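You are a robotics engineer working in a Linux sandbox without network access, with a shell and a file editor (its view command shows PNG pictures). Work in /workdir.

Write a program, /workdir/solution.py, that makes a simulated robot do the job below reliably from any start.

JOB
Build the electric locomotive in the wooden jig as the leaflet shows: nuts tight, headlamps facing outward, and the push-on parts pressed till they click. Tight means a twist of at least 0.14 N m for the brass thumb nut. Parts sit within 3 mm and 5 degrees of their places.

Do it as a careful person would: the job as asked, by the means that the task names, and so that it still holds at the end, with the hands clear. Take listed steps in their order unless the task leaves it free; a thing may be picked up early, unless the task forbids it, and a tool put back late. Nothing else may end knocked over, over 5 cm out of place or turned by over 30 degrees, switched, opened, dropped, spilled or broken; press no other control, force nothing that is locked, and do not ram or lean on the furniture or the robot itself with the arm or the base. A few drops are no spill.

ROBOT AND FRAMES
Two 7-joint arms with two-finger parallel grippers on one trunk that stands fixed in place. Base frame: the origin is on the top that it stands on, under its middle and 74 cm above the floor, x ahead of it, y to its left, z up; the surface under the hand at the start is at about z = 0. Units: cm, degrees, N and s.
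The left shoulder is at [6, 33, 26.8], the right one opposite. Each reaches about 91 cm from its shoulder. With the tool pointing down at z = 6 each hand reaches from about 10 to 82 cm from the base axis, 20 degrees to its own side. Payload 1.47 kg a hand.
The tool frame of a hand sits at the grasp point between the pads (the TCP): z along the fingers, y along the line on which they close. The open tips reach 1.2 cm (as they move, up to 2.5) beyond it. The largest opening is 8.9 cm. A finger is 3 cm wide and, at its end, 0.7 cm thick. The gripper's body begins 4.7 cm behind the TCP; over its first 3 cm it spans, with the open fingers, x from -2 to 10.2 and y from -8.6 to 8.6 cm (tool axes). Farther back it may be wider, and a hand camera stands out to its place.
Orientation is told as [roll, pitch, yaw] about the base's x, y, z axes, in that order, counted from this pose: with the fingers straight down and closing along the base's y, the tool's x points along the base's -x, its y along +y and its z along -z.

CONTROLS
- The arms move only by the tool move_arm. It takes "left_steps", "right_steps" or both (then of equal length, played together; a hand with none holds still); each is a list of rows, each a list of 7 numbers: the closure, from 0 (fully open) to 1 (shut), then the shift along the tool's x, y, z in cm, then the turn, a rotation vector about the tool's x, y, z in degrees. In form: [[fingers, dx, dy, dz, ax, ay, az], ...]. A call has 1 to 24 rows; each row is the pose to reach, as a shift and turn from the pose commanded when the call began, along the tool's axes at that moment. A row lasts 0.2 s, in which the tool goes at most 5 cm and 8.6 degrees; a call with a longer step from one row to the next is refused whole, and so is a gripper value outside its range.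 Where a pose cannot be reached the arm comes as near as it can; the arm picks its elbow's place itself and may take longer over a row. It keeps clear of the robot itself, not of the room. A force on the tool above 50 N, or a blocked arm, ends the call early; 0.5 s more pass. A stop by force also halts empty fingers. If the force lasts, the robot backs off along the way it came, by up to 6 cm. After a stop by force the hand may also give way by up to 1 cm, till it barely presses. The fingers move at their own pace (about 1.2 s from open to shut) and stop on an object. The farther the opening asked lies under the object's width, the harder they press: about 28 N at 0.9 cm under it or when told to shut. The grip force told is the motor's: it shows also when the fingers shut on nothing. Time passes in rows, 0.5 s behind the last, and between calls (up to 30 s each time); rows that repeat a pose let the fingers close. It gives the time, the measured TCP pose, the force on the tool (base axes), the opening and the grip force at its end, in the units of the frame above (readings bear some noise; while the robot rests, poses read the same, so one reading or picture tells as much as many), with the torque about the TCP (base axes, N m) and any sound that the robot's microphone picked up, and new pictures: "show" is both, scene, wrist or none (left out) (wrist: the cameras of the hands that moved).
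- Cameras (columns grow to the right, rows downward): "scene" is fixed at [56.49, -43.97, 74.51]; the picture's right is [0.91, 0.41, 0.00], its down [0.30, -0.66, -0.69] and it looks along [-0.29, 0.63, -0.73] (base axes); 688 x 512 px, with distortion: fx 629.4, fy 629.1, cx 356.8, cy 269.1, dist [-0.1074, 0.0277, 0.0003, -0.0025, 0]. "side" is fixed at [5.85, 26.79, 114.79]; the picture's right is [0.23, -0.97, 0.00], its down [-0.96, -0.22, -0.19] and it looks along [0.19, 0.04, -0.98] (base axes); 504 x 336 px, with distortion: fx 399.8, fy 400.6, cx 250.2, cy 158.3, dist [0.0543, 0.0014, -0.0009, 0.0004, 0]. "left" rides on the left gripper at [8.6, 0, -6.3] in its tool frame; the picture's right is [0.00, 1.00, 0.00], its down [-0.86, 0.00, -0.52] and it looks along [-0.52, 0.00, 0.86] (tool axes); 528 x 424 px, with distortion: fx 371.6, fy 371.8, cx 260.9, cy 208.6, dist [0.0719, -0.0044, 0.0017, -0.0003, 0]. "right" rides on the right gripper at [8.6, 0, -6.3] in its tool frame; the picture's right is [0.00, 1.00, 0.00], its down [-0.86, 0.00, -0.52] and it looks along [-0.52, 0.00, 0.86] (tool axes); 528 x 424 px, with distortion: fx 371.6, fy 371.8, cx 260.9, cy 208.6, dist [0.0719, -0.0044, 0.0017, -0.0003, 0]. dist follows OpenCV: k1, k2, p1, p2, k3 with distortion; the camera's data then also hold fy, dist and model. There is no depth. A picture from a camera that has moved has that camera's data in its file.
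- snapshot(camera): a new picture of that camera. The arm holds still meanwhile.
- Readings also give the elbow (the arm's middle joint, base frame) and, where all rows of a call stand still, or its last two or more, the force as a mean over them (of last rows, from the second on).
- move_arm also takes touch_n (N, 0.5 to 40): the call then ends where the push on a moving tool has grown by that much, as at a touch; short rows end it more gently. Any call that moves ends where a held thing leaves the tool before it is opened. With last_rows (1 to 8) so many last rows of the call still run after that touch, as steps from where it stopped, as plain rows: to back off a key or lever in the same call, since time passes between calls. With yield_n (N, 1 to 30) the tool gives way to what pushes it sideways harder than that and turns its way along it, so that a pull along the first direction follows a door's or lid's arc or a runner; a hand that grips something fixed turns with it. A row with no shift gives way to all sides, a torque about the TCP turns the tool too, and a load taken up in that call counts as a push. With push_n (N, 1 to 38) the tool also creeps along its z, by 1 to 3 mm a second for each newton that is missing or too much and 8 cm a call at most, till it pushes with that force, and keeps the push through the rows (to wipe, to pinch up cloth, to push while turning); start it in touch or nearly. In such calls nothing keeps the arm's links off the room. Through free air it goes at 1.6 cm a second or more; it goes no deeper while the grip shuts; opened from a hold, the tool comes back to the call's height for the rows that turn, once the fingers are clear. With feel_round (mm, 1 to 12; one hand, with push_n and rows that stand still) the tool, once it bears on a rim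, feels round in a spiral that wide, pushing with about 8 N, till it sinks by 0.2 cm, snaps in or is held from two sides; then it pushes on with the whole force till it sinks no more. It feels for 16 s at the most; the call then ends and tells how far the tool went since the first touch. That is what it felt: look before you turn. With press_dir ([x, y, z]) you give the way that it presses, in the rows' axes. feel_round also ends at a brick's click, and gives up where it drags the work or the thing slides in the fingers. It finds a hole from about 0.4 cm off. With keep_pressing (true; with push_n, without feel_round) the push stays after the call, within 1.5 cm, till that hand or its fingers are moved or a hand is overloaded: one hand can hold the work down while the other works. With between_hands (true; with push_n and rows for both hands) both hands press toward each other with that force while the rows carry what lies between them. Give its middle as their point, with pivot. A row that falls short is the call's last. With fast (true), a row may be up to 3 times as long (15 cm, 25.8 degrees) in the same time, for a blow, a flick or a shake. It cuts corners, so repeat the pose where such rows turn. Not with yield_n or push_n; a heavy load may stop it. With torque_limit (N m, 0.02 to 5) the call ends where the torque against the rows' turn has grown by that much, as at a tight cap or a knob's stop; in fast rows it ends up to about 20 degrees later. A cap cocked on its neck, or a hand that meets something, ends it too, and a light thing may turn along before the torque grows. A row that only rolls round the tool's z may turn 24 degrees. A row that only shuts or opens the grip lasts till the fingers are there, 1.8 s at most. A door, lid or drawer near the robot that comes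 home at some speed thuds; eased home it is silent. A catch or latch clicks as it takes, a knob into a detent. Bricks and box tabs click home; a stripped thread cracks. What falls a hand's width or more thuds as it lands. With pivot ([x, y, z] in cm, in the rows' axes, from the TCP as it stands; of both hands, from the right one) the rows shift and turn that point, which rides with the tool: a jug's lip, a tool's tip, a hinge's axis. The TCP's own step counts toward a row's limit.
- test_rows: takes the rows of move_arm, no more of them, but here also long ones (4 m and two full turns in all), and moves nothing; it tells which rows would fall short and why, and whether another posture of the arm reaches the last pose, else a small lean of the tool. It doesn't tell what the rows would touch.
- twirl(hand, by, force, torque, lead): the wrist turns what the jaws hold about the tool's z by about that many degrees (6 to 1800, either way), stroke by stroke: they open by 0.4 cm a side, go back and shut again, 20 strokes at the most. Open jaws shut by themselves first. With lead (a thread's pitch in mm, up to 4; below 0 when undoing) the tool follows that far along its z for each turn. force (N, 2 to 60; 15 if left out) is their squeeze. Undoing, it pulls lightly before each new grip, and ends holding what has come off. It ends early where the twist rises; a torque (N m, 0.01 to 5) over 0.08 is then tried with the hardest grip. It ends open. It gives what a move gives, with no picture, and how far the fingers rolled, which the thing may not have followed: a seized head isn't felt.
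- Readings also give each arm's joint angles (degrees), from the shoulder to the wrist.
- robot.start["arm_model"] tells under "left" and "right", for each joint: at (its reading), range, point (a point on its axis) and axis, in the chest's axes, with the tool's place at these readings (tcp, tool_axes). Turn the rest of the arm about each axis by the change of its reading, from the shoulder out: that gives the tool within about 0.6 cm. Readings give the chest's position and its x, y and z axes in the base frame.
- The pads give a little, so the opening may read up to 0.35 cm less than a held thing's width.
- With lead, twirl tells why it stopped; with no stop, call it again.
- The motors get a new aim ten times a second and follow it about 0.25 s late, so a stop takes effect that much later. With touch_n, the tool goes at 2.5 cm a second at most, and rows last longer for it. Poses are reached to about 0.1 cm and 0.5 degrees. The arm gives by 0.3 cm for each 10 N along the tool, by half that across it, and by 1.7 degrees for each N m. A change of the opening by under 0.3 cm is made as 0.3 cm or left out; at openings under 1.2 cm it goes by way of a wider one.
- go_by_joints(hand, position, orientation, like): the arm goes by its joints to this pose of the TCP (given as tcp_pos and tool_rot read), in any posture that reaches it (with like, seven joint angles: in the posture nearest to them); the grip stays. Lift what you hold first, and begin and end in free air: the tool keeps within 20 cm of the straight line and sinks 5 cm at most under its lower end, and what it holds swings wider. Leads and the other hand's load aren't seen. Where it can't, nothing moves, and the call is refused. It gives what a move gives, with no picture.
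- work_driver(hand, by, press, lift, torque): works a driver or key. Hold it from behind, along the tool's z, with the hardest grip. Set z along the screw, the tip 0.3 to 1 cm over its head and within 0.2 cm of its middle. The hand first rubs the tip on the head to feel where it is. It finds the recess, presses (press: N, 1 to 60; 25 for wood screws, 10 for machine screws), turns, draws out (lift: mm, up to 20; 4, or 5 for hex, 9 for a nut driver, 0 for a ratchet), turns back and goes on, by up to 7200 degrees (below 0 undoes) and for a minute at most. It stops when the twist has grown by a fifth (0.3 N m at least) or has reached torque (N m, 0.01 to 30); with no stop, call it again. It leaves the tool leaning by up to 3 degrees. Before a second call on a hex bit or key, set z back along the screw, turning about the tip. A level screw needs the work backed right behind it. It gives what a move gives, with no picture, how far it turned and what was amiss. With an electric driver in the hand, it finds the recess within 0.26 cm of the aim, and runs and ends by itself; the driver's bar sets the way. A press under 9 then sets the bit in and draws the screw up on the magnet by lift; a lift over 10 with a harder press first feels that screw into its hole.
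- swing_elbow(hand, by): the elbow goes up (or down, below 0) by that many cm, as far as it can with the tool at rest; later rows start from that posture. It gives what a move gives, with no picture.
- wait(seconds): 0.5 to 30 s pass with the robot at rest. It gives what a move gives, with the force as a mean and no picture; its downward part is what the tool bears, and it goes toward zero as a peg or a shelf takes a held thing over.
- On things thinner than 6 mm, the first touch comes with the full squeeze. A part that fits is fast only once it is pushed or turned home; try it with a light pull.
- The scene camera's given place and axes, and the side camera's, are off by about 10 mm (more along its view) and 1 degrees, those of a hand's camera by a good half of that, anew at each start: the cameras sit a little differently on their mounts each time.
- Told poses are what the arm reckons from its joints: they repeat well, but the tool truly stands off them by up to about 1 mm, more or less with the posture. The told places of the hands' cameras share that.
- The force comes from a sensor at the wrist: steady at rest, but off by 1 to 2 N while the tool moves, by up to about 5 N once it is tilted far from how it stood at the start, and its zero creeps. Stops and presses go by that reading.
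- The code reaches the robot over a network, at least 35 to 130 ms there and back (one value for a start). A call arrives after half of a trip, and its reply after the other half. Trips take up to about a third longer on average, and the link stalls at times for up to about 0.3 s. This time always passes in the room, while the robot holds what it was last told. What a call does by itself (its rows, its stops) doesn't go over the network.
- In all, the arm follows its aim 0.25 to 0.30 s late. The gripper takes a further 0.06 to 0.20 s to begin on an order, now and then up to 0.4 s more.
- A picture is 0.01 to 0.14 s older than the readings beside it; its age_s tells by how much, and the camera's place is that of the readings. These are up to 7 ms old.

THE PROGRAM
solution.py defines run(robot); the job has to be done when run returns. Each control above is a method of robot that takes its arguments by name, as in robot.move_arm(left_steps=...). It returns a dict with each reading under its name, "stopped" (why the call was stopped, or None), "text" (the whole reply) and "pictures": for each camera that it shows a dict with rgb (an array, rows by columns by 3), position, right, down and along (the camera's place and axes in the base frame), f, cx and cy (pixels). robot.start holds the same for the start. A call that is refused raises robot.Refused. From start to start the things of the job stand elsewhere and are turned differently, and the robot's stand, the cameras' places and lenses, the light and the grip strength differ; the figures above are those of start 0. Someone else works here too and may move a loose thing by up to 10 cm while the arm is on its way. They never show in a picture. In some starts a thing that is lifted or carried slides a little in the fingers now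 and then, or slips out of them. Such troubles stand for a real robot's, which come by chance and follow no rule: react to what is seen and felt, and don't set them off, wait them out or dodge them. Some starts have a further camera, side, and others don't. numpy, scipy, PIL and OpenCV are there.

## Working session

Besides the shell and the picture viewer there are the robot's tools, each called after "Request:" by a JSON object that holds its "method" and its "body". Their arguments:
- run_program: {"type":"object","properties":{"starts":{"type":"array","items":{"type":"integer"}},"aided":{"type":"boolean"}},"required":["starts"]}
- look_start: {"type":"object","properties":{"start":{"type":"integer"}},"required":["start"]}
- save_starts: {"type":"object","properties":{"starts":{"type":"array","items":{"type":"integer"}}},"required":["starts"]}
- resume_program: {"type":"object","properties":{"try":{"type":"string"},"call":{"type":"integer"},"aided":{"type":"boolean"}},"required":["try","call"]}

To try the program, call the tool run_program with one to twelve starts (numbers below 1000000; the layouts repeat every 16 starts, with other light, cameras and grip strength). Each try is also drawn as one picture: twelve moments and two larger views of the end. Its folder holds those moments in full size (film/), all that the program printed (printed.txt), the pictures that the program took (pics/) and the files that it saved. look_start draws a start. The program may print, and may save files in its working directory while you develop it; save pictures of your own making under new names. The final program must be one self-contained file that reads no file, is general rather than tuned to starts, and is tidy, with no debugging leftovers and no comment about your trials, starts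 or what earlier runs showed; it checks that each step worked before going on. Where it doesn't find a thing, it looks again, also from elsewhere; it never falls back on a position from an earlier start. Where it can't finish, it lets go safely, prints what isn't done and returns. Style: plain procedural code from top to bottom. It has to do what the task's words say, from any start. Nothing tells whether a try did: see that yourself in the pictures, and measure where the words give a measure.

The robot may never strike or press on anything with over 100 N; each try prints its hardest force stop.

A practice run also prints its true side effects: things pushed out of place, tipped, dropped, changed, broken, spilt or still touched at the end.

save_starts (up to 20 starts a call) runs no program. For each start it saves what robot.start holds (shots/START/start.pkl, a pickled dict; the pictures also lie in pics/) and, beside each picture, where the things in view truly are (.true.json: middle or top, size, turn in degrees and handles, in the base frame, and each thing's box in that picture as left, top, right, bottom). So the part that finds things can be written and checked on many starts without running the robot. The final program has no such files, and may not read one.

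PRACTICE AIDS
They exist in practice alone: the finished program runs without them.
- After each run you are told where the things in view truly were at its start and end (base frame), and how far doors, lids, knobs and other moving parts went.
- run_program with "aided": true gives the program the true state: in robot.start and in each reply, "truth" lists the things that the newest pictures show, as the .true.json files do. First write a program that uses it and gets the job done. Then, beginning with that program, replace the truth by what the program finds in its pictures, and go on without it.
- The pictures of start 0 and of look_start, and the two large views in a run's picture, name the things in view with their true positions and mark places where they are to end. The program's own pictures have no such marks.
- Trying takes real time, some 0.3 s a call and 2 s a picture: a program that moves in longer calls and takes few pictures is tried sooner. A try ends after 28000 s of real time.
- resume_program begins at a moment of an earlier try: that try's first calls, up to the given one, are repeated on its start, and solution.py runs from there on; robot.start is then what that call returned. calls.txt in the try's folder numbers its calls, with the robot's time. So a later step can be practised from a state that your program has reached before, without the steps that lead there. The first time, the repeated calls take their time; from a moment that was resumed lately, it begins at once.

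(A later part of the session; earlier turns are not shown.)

View /workdir/v/lay_a.png

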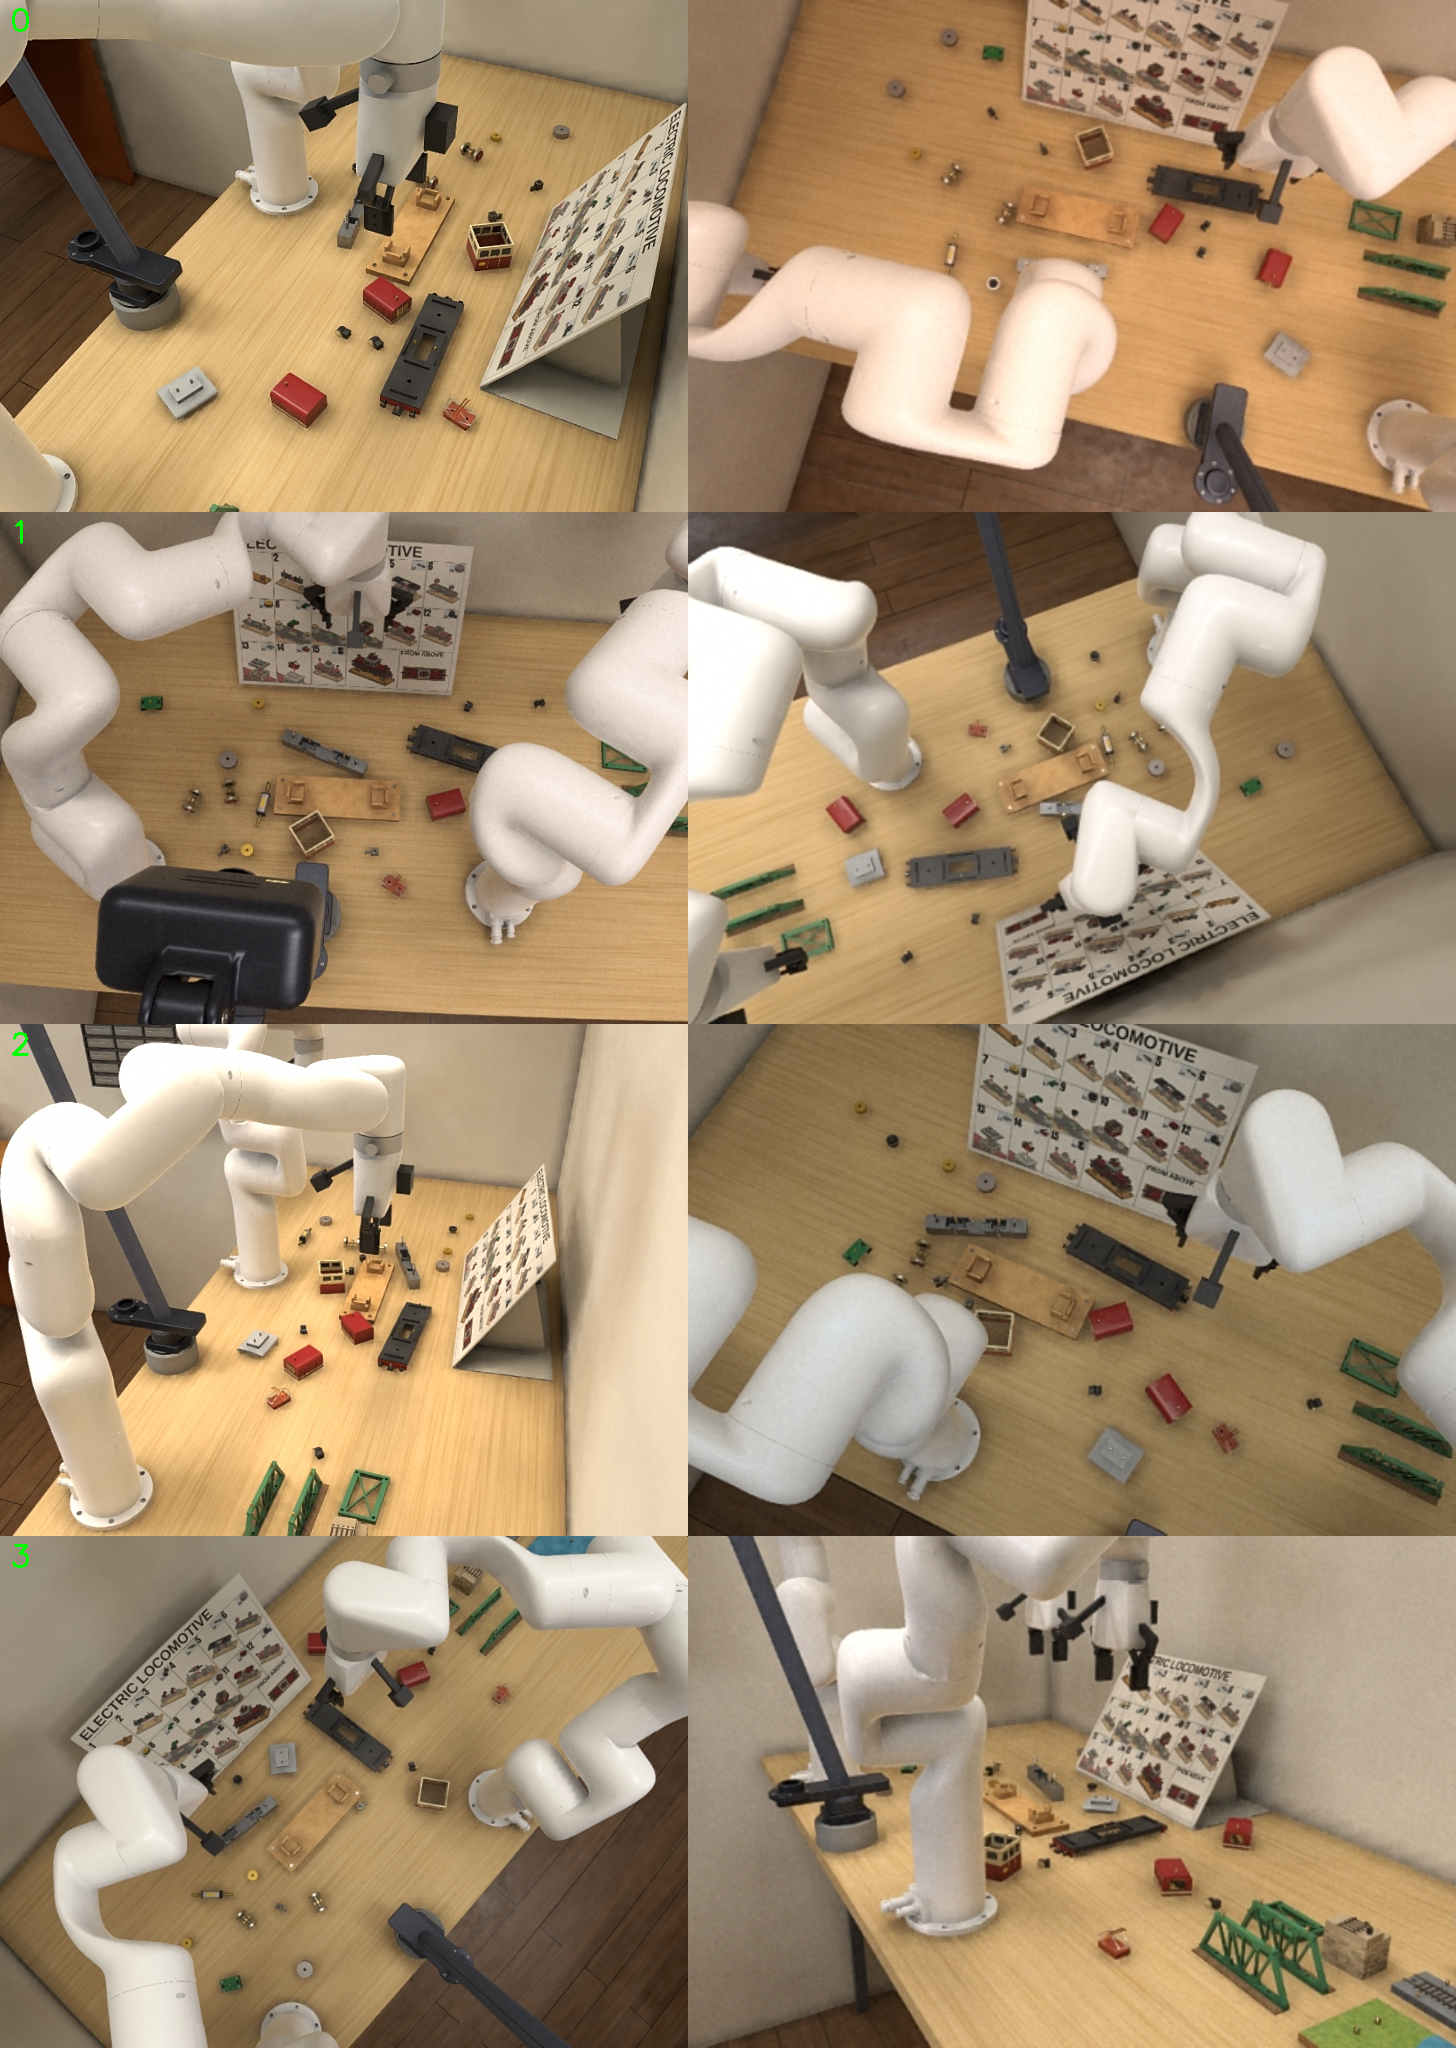

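View /workdir/v/lay_b.png

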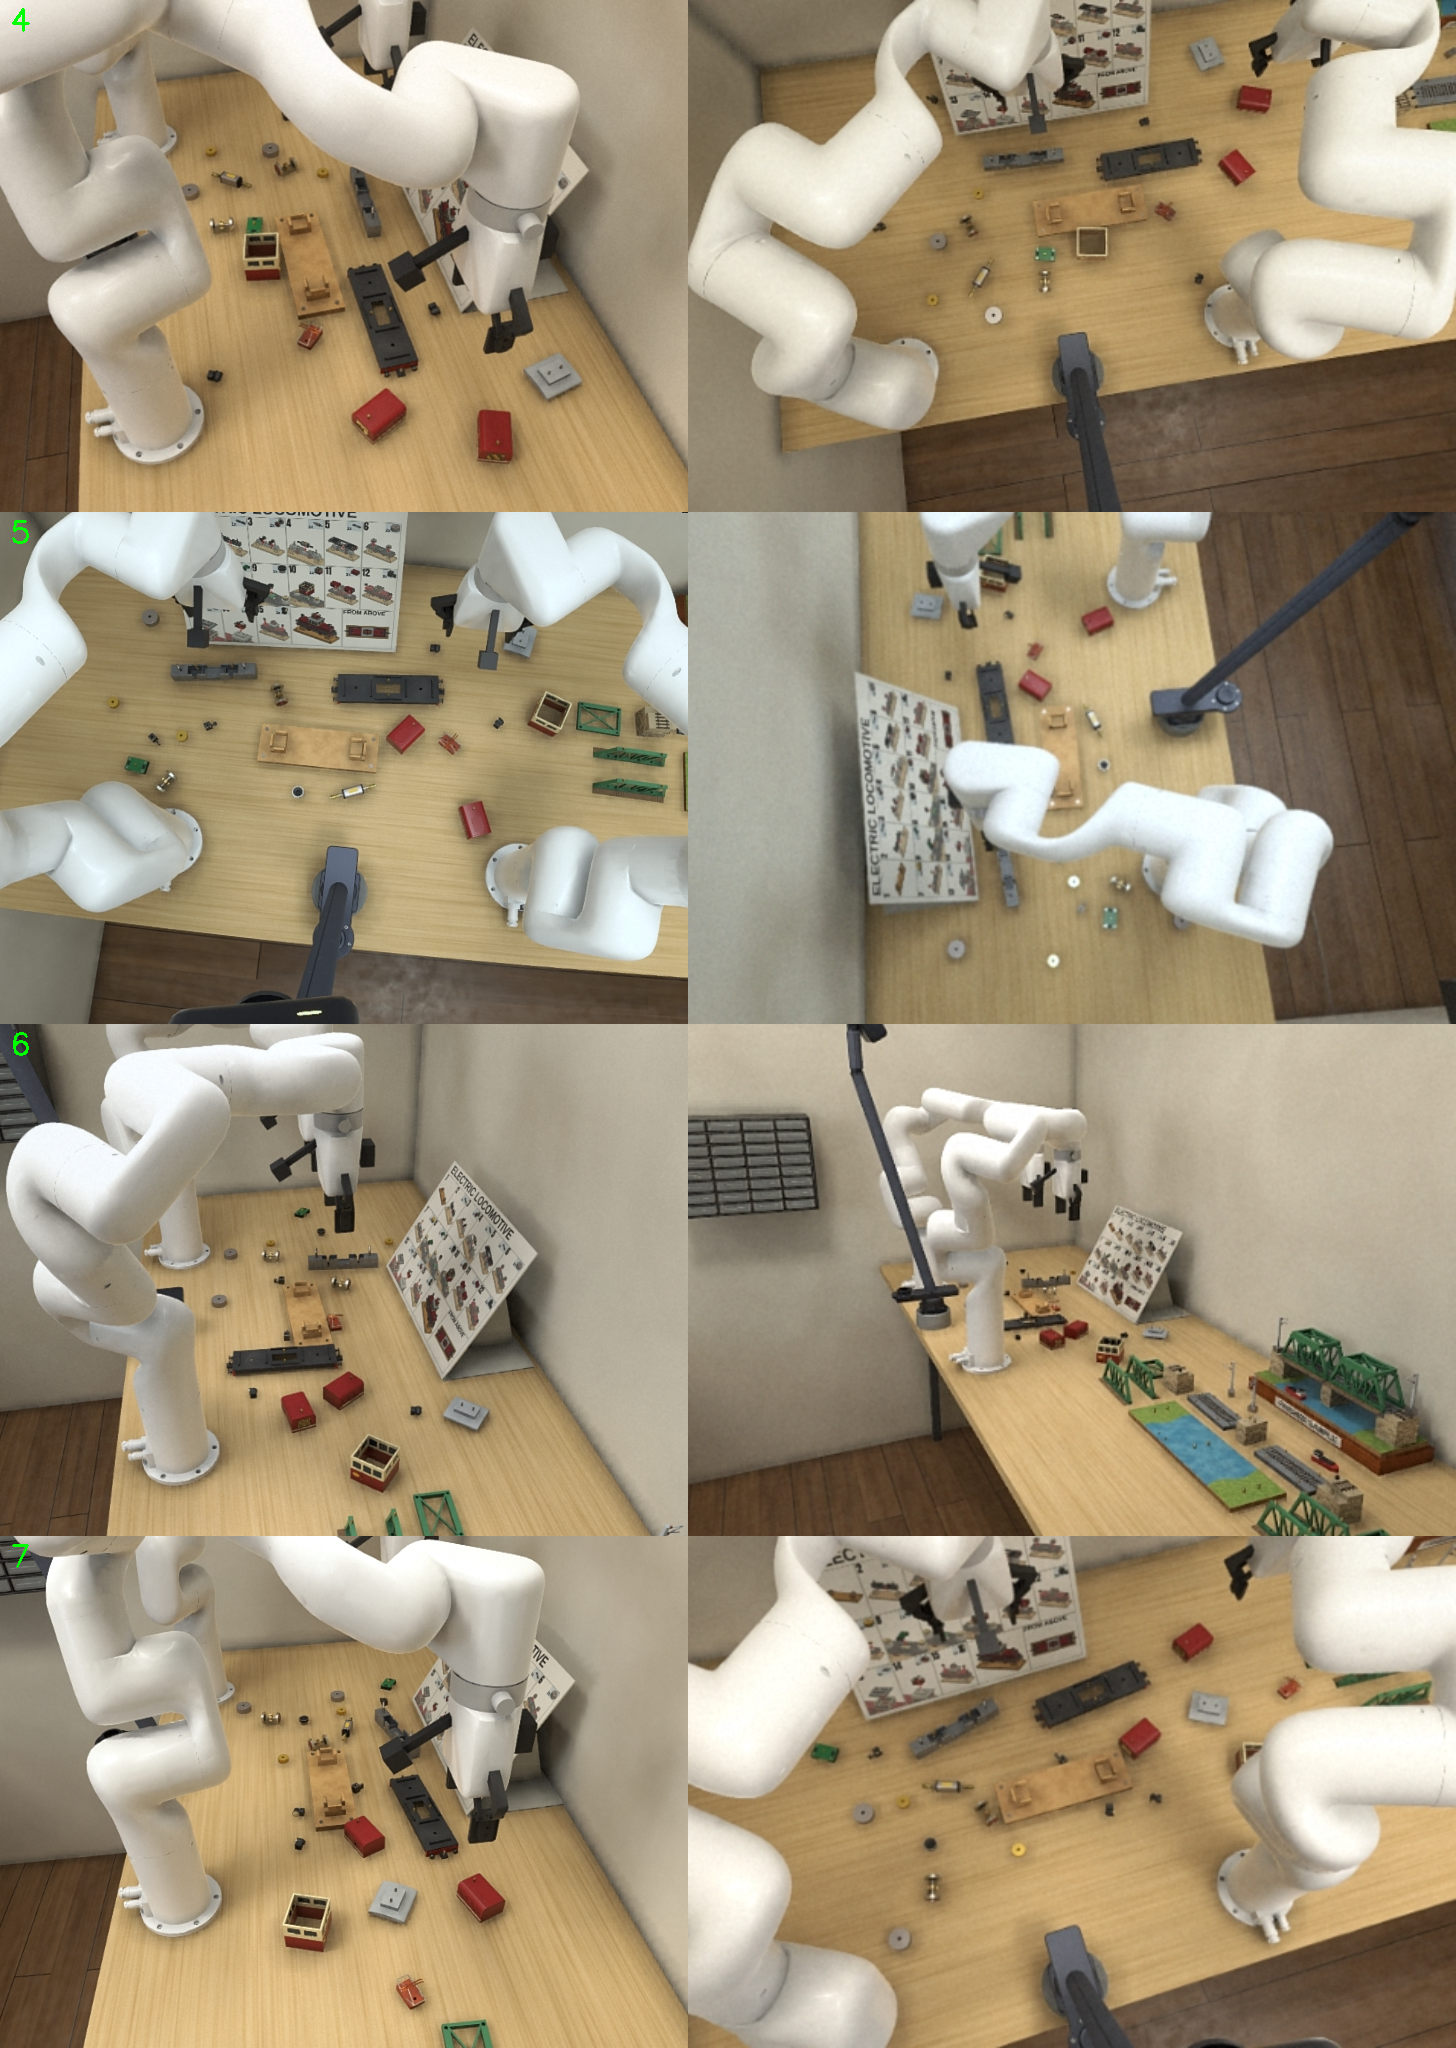

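```bash
cd /workdir; cat > /tmp/a.py <<'E'
import json
for i in range(16):
    d={}
    for c in ['scene','side','left','right']:
        for t in json.load(open(f'shots/{i}/pics/000_{c}.true.json'))['things']:
            d[(t['name'],tuple(t['centre']))]=t
    print(i,len(d),'; '.join(f"{t['name'].split()[-1][:6]} {t['centre'][0]:.0f},{t['centre'][1]:.0f},{t['yaw']:.0f}"+(f" t{t['tilt']}" if t['tilt'] else '') for t in d.values()))
    ks=set()
    for t in d.values(): ks|=set(t)
print(ks)
E
python3 /tmp/a.py
```

```text
0 16 block 21,33,-82; wheels 29,46,-105 t11; wheels 34,58,-113 t11; motor 19,54,3; footpl 43,9,91; disc 62,66,-16; disc 49,73,44; cab 45,32,32; bonnet 30,-6,168; bonnet 34,15,-21; coupli 44,42,41; coupli 48,53,-127; nut 11,60,-17; nut 37,66,40; board 61,56,7; loudsp 16,45,-2
1 16 block 30,0,-111; wheels 22,17,-74 t11; wheels 20,24,-105 t11; motor 20,11,171; footpl 32,-26,-105; disc 35,45,159; disc 28,18,54; cab 14,1,125; bonnet 22,-23,108; bonnet 14,-45,-161; coupli 12,-10,97; coupli 11,17,136; nut 11,12,86; nut 40,14,-41; board 39,35,-174; loudsp -0,16,30
2 16 block 39,44,112; wheels 31,50,-77 t11; wheels 24,51,-89 t11; motor 11,51,88; footpl 43,18,-96; disc 14,61,42; disc 47,46,86; cab 23,32,110; bonnet 33,17,131; bonnet 26,4,-122; coupli 26,39,-168; coupli 28,45,-44; nut 47,54,20; nut 51,74,46; board 26,60,-105; loudsp 47,65,-87
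3 16 block 43,8,81; wheels 20,9,-109 t11; wheels 29,22,-89 t11; motor 38,23,43; footpl 40,-22,-177; disc 63,26,21; disc 13,21,-141; cab 17,-24,-148; bonnet 38,-42,-116; bonnet 58,-34,-138; coupli 27,-12,-109; coupli 25,15,-169; nut 35,34,-139; nut 34,14,-13; board 22,34,148; loudsp 51,2,-85
4 16 block 45,4,-93; wheels 19,4,-98 t11; wheels 33,17,-70 t11; motor 22,16,142; footpl 41,-22,-89; disc 30,24,97; disc 14,15,69; cab 25,-7,80; bonnet 50,-47,-110; bonnet 36,-40,-152; coupli 62,22,61; coupli 35,36,109; nut 19,26,-41; nut 39,14,153; board 24,3,169; roof 63,-39,-167
5 16 block 40,30,-83; wheels 37,16,-66 t11; wheels 17,35,-125 t11; motor 19,-0,112; footpl 40,-5,-85; disc 51,45,52; disc 6,44,169; cab 38,-37,159; bonnet 16,-24,21; bonnet 31,-10,-39; coupli 30,29,-61; coupli 25,39,-132; nut 27,34,-10; nut 32,49,-79; board 20,42,-9; loudsp 18,10,-154
6 16 block 44,21,173; wheels 41,12,-120 t11; wheels 27,27,-108 t11; motor 61,23,172; footpl 26,-12,175; disc 17,31,69; disc 14,11,-22; cab 37,-43,139; bonnet 26,-28,-79; bonnet 35,-24,33; coupli 27,-4,79; coupli 28,17,160; nut 57,30,-24; nut 28,34,45; board 38,50,-39; loudsp 41,38,-69
7 16 block 48,7,-74; wheels 31,6,-71 t11; wheels 21,18,-104 t11; motor 38,11,-108; footpl 48,-18,-82; disc 15,24,-65; disc 37,26,146; cab 26,-41,72; bonnet 36,-23,115; bonnet 52,-40,111; coupli 37,-9,32; coupli 47,22,111; nut 23,3,107; nut 37,19,-4; board 50,30,149; loudsp 28,16,-141
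8 16 block 45,16,88; wheels 20,15,-91 t11; wheels 18,27,-86 t11; motor 38,21,71; footpl 45,-10,-105; disc 57,42,-177; disc 64,28,-38; cab 24,0,-14; bonnet 33,-31,-61; bonnet 46,-34,-67; coupli 32,27,-165; coupli 52,33,126; nut 30,45,-112; nut 21,37,27; board 27,19,73; loudsp 35,36,-65
9 16 block 10,57,-39; wheels 25,64,-87 t11; wheels 17,71,-77 t11; motor 64,83,-85; footpl 40,39,-110; disc 40,89,44; disc 62,72,-37; cab 41,58,-73; bonnet 22,7,178; bonnet 33,13,-38; coupli 24,47,57; coupli 40,76,130; nut 54,80,-67; nut 46,68,-162; board 40,69,162; loudsp 27,58,-113
10 16 block 39,27,-84; wheels 30,30,-91 t11; wheels 24,41,-131 t11; motor 17,17,-125; footpl 39,5,-93; disc 42,51,44; disc 24,59,118; cab 4,13,121; bonnet 26,-26,-25; bonnet 17,-9,-37; coupli 30,-0,119; coupli 31,34,3; nut 22,31,-158; nut 19,42,-75; board 27,47,-112; loudsp 41,44,77
11 16 block 21,16,114; wheels 35,16,-119 t11; wheels 26,29,-96 t11; motor 16,40,-160; footpl 18,-22,98; disc 32,42,-73; disc 42,42,-166; cab 44,-16,31; bonnet 28,-15,46; bonnet 30,-40,20; coupli 47,31,50; coupli 29,21,145; nut 47,-2,22; nut 47,21,97; board 41,9,-124; loudsp 41,2,-16
12 16 block 42,14,131; wheels 18,29,-80 t11; wheels 24,25,-80 t11; motor 43,50,1; footpl 40,-5,-173; disc 59,39,113; disc 12,47,-123; cab 46,-22,-130; bonnet 23,-7,-148; bonnet 34,-34,108; coupli 25,12,-44; coupli 46,28,5; nut 36,25,-168; nut 24,37,-37; board 38,32,-110; loudsp 21,16,-83
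13 16 block 43,6,126; wheels 31,16,-52 t11; wheels 21,24,-90 t11; motor 18,-6,167; footpl 43,-21,-86; disc 37,29,-56; disc 45,26,-140; cab 22,-40,141; bonnet 31,-29,-118; bonnet 52,-37,63; coupli 10,4,-30; coupli 50,18,123; nut 40,19,40; nut 53,35,4; board 23,-0,-67; loudsp 52,23,-139
14 16 block 40,24,70; wheels 31,22,-83 t11; wheels 29,35,-94 t11; motor 24,32,-82; footpl 44,-5,91; disc 43,37,-146; disc 61,36,145; cab 17,-21,179; bonnet 36,-16,138; bonnet 14,1,118; coupli 51,34,-74; coupli 22,8,-89; nut 51,27,98; nut 18,18,11; board 36,44,-126; loudsp 47,18,-20
15 16 block 24,33,-135; wheels 23,8,-104 t11; wheels 18,22,-108 t11; motor 36,32,-84; footpl 48,-9,-75; disc 60,25,173; disc 36,17,105; cab 17,0,-26; bonnet 23,-12,108; bonnet 26,-42,-100; coupli 25,2,-151; coupli 48,8,173; nut 43,12,72; nut 45,23,-44; board 11,16,176; loudsp 32,10,150
{'box', 'size', 'foot_top_z', 'name', 'yaw', 'tilt', 'centre'}
```

Request:
{"method": "look_start", "body": {"start": 5}}

```text
time_s: 0.0
left_tcp_pos: [40.48, 22.43, 28.36]
left_tool_rot: [0.0, 0.1, 0.0]
left_ft_force: [0.0, 0.0, 0.0]
left_ft_torque: [0.0, 0.0, 0.0]
left_opening: 8.9
left_gripper_force: 0.0
left_joint angles: [37.2, -24.0, -17.0, 130.0, -7.1, 73.2, -156.4]
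left_elbow: [1.11, 38.61, 55.6]
right_tcp_pos: [42.48, -18.33, 25.98]
right_tool_rot: [0.1, -0.1, 0.1]
right_ft_force: [0.0, 0.0, 0.0]
right_ft_torque: [0.0, 0.0, 0.0]
right_opening: 8.9
right_gripper_force: 0.1
right_joint angles: [81.7, -27.2, -51.2, 127.2, -22.1, 71.9, -139.0]
right_elbow: [8.6, -44.01, 54.4]
chest position: [0.02, -0.0, 26.81]
chest axes: [[1.0, 0.0004, 0.0], [-0.0004, 1.0, 0.0], [0.0, 0.0, 1.0]]
pictures: runs/002_start5/pics/000_scene.png, runs/002_start5/pics/000_right.png, runs/002_start5/pics/000_left.png, runs/002_start5/pics/000_side.png
```

View /workdir/runs/002_start5/pics/000_scene.png

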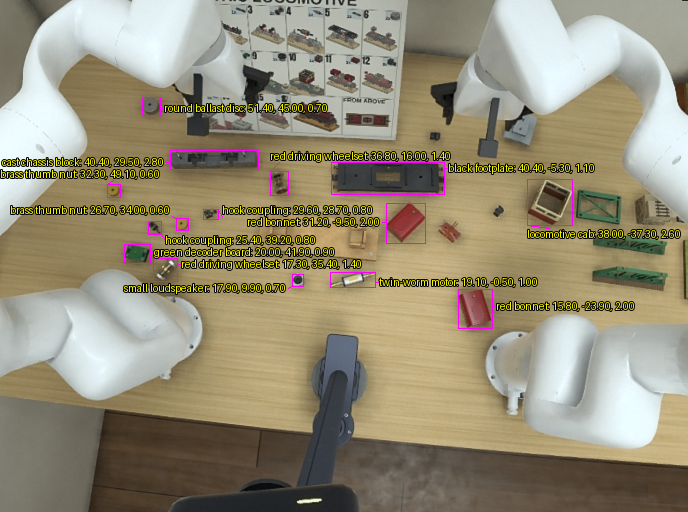

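```bash
cd /workdir; cat > cam.py <<'E'
import numpy as np, cv2, json
def load(p):
    c=json.load(open(p[:-4]+'.json')); c['rgb']=cv2.imread(p)[:,:,::-1]
    return c
def K(c): return np.array([[c['f'],0,c['cx']],[0,c['fy'],c['cy']],[0,0,1.]])
def Rc(c): return np.array([c['right'],c['down'],c['along']],float)
def rays(c,uv):
    uv=np.array(uv,float).reshape(-1,1,2)
    n=cv2.undistortPoints(uv,K(c),np.array(c['dist'],float)).reshape(-1,2)
    return np.c_[n,np.ones(len(n))]@Rc(c)
def on(c,uv,z=0):
    d=rays(c,uv); p=np.array(c['position'])
    return p+d*((z-p[2])/d[:,2:3])
def proj(c,P):
    P=np.array(P,float).reshape(-1,3)
    q=(P-np.array(c['position']))@Rc(c).T
    return cv2.projectPoints(q,np.zeros(3),np.zeros(3),K(c),np.array(c['dist'],float))[0].reshape(-1,2)
def tri(obs):
    A=np.zeros((3,3));b=np.zeros(3)
    for c,uv in obs:
        d=rays(c,uv)[0];d/=np.linalg.norm(d);M=np.eye(3)-np.outer(d,d);A+=M;b+=M@np.array(c['position'])
    return np.linalg.solve(A,b)
E
python3 -c "
from cam import *
s=load('shots/5/pics/000_scene.png'); d=load('shots/5/pics/000_side.png')
print(on(s,[[396,139],[186,134]]))
k=504/768
print(on(d,[[(978-688)*k,(900-512)*k],[(958-688)*k,(712-512)*k]]))
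s=load('shots/0/pics/000_scene.png'); d=load('shots/0/pics/000_side.png')
print(on(s,[[481,387],[617,438]]))
print(on(d,[[220,66],[360,95]]))
s=load('shots/6/pics/000_scene.png');d=load('shots/6/pics/000_side.png')
print(on(s,[[444,1377-1024],[387,1270-1024]]))
print(tri([(s,[538,1252-1024]),(d,[(1184-688)*k,(1233-1024)*k])]),tri([(s,[455,1161-1024]),(d,[(1118-688)*k,(1206-1024)*k])]))
"

```

```text
[[48.55709205 -4.83434449  0.        ]
 [44.99303287 37.79561394  0.        ]]
[[48.40587548 36.134484    0.        ]
 [51.19966645 -5.10740803  0.        ]]
[[52.37401765  6.87818078  0.        ]
 [71.55448466  6.52863227  0.        ]]
[[53.48614564 47.45666274  0.        ]
 [54.0409395   4.27365714  0.        ]]
[[ 54.05640555 -23.66732752   0.        ]
 [ 52.59473642  15.38732175   0.        ]]
[ 71.71422183 -18.88423848  22.9209023 ] [70.78169634 23.74643343 22.78045208]
```

```bash
cd /workdir; cat > lib0.py <<'E'
import numpy as np, cv2, pickle
from scipy.spatial.transform import Rotation as Rot
R0=np.diag([-1.,1,-1])
def rot(roll=0,pitch=0,yaw=0): return Rot.from_euler('xyz',[roll,pitch,yaw],degrees=True).as_matrix()@R0
S={}
def init(robot):
    S['robot']=robot; S['last']=robot.start
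    for h in ('left','right'):
        S[h]=dict(p=np.array(robot.start[h+'_tcp_pos']),R=rot(*robot.start[h+'_tool_rot']),g=0. if robot.start[h+'_opening']>8 else 1-robot.start[h+'_opening']/8.9)
def goto(h,p=None,R=None,g=None,step=4.5,hold=1,**kw):
    s=S[h]; p=s['p'] if p is None else np.array(p,float); R=s['R'] if R is None else R
    if g is not None: s['g']=g
    while True:
        d=s['R'].T@(p-s['p']); w=Rot.from_matrix(s['R'].T@R).as_rotvec(degrees=True)
        n=int(max(1,np.ceil(np.linalg.norm(d)/step),np.ceil(np.linalg.norm(w)/8)))
        m=min(n,24-hold)
        rows=[[s['g'],*(d*k/n),*(w*k/n)] for k in range(1,m+1)]
        if m==n: rows+=[rows[-1]]*hold
        k2=dict(kw)
        if m<n: k2.pop('show',None)
        r=S['robot'].move_arm(**{h+'_steps':[[float(x) for x in q] for q in rows]},**k2)
        S['last']=r
        s['p']=s['p']+s['R']@(d*m/n); s['R']=s['R']@Rot.from_rotvec(w*m/n,degrees=True).as_matrix()
        if r['stopped']:
            print('stopped',r['stopped']); s['p']=np.array(r[h+'_tcp_pos']); s['R']=rot(*r[h+'_tool_rot'])
            return r
        if m==n: return r
CAMP=np.array([8.6,0,-6.3]); CAMA=np.array([-.5159,0,.8567])
def view(h,target,dist,R,**kw):
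    p=np.array(target)-R@(CAMP+CAMA*dist)
    return goto(h,p,R,hold=2,show='wrist',**kw)
E
cat lib0.py > solution.py; cat >> solution.py <<'E'
def run(robot):
    init(robot)
    a=np.array([46.8,37.,0]); b=np.array([49.5,-5.,0]); u=(b-a)/np.linalg.norm(b-a)
    fw=np.array([-u[1],u[0],0]); up=fw*0.615+np.array([0,0,.788])
    yaw=np.degrees(np.arctan2(fw[1],fw[0]))
    R=rot(0,-21,yaw)
    r=view('left',a+u*21+up*15,42,R); print(r['text'])
    for v in (21.5,13,5):
        for k in range(6):
            r=view('left',a+u*(3.9+k*6.85)+up*v,15 if v>6 else 16,R if v>6 else rot(0,-10,yaw))
            print(v,k,r['left_tcp_pos'],S['left']['p'].round(2),r['left_tool_rot'],r['left_ft_force'])
    goto('left',[35,20,25],rot())
E
```

```text
(no output)
```

Request:
{"method": "run_program", "body": {"starts": [5], "aided": true}}

```text
start 5: the program ran to its end; ended at 33 s after 20 calls; force stops 0; side effects: none; picture: runs/003_start5/film.png
truly, at the start (base frame, cm): cast chassis block middle [40.4, 29.5, 2.8], turned -83.0 degrees; red driving wheelset middle [36.8, 16.0, 1.4], turned -66.0 degrees; red driving wheelset middle [17.3, 35.4, 1.4], turned -125.0 degrees; twin-worm motor middle [19.1, -0.5, 1.0], turned 112.0 degrees; black footplate middle [40.4, -5.3, 1.1], turned -85.0 degrees; round ballast disc middle [51.4, 45.0, 0.7], turned 52.0 degrees; round ballast disc middle [5.6, 43.8, 0.7], turned 169.0 degrees; locomotive cab middle [38.0, -37.3, 2.6], turned 159.0 degrees; red bonnet middle [15.8, -23.9, 2.0], turned 21.0 degrees; red bonnet middle [31.2, -9.5, 2.0], turned -39.0 degrees; hook coupling middle [29.6, 28.7, 0.8], turned -61.0 degrees; hook coupling middle [25.4, 39.2, 0.8], turned -132.0 degrees; brass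 thumb nut middle [26.7, 34.0, 0.6], turned -10.0 degrees; brass thumb nut middle [32.3, 49.1, 0.6], turned -79.0 degrees; green decoder board middle [20.0, 41.9, 0.9], turned -9.0 degrees; small loudspeaker middle [17.9, 9.9, 0.7], turned -154.0 degrees
truly, at the end (base frame, cm): cast chassis block middle [40.4, 29.5, 2.8], turned -83.0 degrees; red driving wheelset middle [36.8, 16.0, 1.4], turned -66.0 degrees; red driving wheelset middle [17.3, 35.4, 1.4], turned -125.0 degrees; twin-worm motor middle [19.1, -0.5, 1.0], turned 112.0 degrees; black footplate middle [40.4, -5.3, 1.1], turned -85.0 degrees; round ballast disc middle [51.4, 45.0, 0.7], turned 52.0 degrees; round ballast disc middle [5.6, 43.8, 0.7], turned 169.0 degrees; locomotive cab middle [38.0, -37.3, 2.6], turned 159.0 degrees; red bonnet middle [15.8, -23.9, 2.0], turned 21.0 degrees; red bonnet middle [31.2, -9.5, 2.0], turned -39.0 degrees; hook coupling middle [29.6, 28.7, 0.8], turned -61.0 degrees; hook coupling middle [25.4, 39.2, 0.8], turned -132.0 degrees; brass thumb nut middle [26.7, 34.0, 0.6], turned -10.0 degrees; brass thumb nut middle [32.3, 49.1, 0.6], turned -79.0 degrees; green decoder board middle [20.0, 41.9, 0.9], turned -9.0 degrees; small loudspeaker middle [17.9, 9.9, 0.7], turned -154.0 degrees
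time_s: 1.6
left_tcp_pos: [34.56, 15.18, 34.84]
left_tool_rot: [0.0, -21.2, 3.6]
left_ft_force: [0.7, 0.8, -0.3]
left_mean force: [0.33, 0.31, -0.02]
left_ft_torque: [-0.1, 0.11, -0.04]
left_opening: 8.9
left_gripper_force: 0.0
left_joint angles: [38.0, -41.3, 2.4, 138.0, -13.9, 68.2, -132.9]
left_elbow: [-6.3, 42.31, 52.29]
right_tcp_pos: [42.47, -18.33, 25.98]
right_tool_rot: [0.1, -0.1, 0.1]
right_ft_force: [-0.1, 0.3, 0.0]
right_mean force: [0.0, 0.08, 0.0]
right_ft_torque: [-0.05, -0.01, 0.0]
right_opening: 8.9
right_gripper_force: 0.1
right_joint angles: [81.7, -27.2, -51.2, 127.2, -22.0, 71.9, -139.1]
right_elbow: [8.49, -44.02, 54.39]
left joints allow a turn about the tool's z of: [90.0, -340.0]
chest position: [0.02, -0.0, 26.81]
chest axes: [[1.0, 0.0, 0.0], [0.0, 1.0, 0.0], [0.0, 0.0, 1.0]]
21.5 0 [58.66, 33.91, 23.39] [58.71 33.86 23.37] [-0.1, -21.3, 3.6] [0.3, 0.9, 0.6]
21.5 1 [59.1, 26.97, 23.42] [59.14 27.02 23.37] [0.0, -21.2, 3.6] [0.9, 0.8, -0.5]
21.5 2 [59.62, 20.15, 23.38] [59.58 20.19 23.37] [0.0, -21.2, 3.6] [0.9, 0.5, -0.1]
21.5 3 [60.0, 13.34, 23.38] [60.02 13.35 23.37] [0.0, -21.2, 3.6] [1.2, 0.6, -0.1]
21.5 4 [60.4, 6.48, 23.38] [60.46  6.51 23.37] [0.0, -21.2, 3.6] [1.0, 0.4, -0.4]
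21.5 5 [60.89, -0.34, 23.37] [60.9  -0.32 23.37] [0.0, -21.1, 3.7] [1.0, 1.2, -0.3]
13 0 [53.49, 33.49, 16.69] [53.49 33.52 16.67] [-0.1, -21.1, 3.7] [1.1, 0.5, -0.4]
13 1 [53.92, 26.62, 16.69] [53.93 26.69 16.67] [0.0, -21.1, 3.7] [1.2, 0.6, -0.4]
13 2 [54.37, 19.79, 16.66] [54.37 19.85 16.67] [0.0, -21.1, 3.7] [1.0, 0.6, -0.4]
13 3 [54.78, 13.04, 16.67] [54.81 13.01 16.67] [0.0, -21.1, 3.7] [0.9, 0.6, -0.5]
13 4 [55.24, 6.16, 16.66] [55.25  6.18 16.67] [0.0, -21.1, 3.7] [1.1, 0.7, -0.8]
13 5 [55.66, -0.67, 16.64] [55.69 -0.66 16.67] [0.0, -21.1, 3.7] [0.4, 0.5, -0.3]
5 0 [49.18, 33.21, 11.3] [49.17 33.24 11.29] [-0.2, -10.0, 3.7] [0.4, 0.5, -0.3]
5 1 [49.67, 26.37, 11.27] [49.61 26.41 11.29] [-0.2, -10.0, 3.7] [0.5, 0.7, -0.4]
5 2 [50.09, 19.53, 11.28] [50.05 19.57 11.29] [-0.2, -10.0, 3.7] [0.6, 0.7, 0.0]
5 3 [50.45, 12.7, 11.31] [50.49 12.74 11.29] [-0.2, -10.0, 3.7] [0.4, 0.5, -0.5]
5 4 [50.95, 5.88, 11.29] [50.93  5.9  11.29] [-0.2, -10.0, 3.7] [0.6, 0.3, -0.3]
5 5 [51.35, -0.95, 11.26] [51.37 -0.93 11.29] [-0.2, -10.0, 3.7] [0.4, 0.6, -0.4]
```

```bash
cd /workdir; ls runs/003_start5 runs/003_start5/pics | tr '\n' ' '; cat runs/003_start5/calls.txt | head -5
```

```text
runs/003_start5: calls.txt film film.png pics printed.txt solution.py  runs/003_start5/pics: 000_left.json 000_left.png 000_right.json 000_right.png 000_scene.json 000_scene.png 000_side.json 000_side.png 001_left.json 001_left.png 002_left.json 002_left.png 003_left.json 003_left.png 005_left.json 005_left.png 006_left.json 006_left.png 007_left.json 007_left.png 008_left.json 008_left.png 010_left.json 010_left.png 011_left.json 011_left.png 012_left.json 012_left.png 014_left.json 014_left.png 015_left.json 015_left.png 016_left.json 016_left.png 017_left.json 017_left.png 019_left.json 019_left.png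 020_left.json 020_left.png 021_left.json 021_left.png 022_left.json 022_left.png 024_left.json 024_left.png 1 1.6 s move_arm
2 4.4 s move_arm
3 5.8 s move_arm
4 7.2 s move_arm
5 8.6 s move_arm
```

```bash
cd /workdir; cat > /tmp/a.py <<'E'
import cv2, glob, numpy as np
fs=sorted(glob.glob('runs/003_start5/pics/*_left.png'))[1:]
cv2.imwrite('v/leaf_all.png',cv2.resize(cv2.imread(fs[0]),None,fx=2.5,fy=2.5,interpolation=cv2.INTER_CUBIC))
ims=[cv2.resize(cv2.imread(f)[::-1,::-1][60:400,100:430],None,fx=2,fy=2,interpolation=cv2.INTER_CUBIC) for f in fs[1:]]
for k in range(3):
    cv2.imwrite(f'v/leaf{k}.png',np.vstack([np.hstack(ims[6*k:6*k+3]),np.hstack(ims[6*k+3:6*k+6])]))
E
python3 /tmp/a.py
```

```text
(no output)
```

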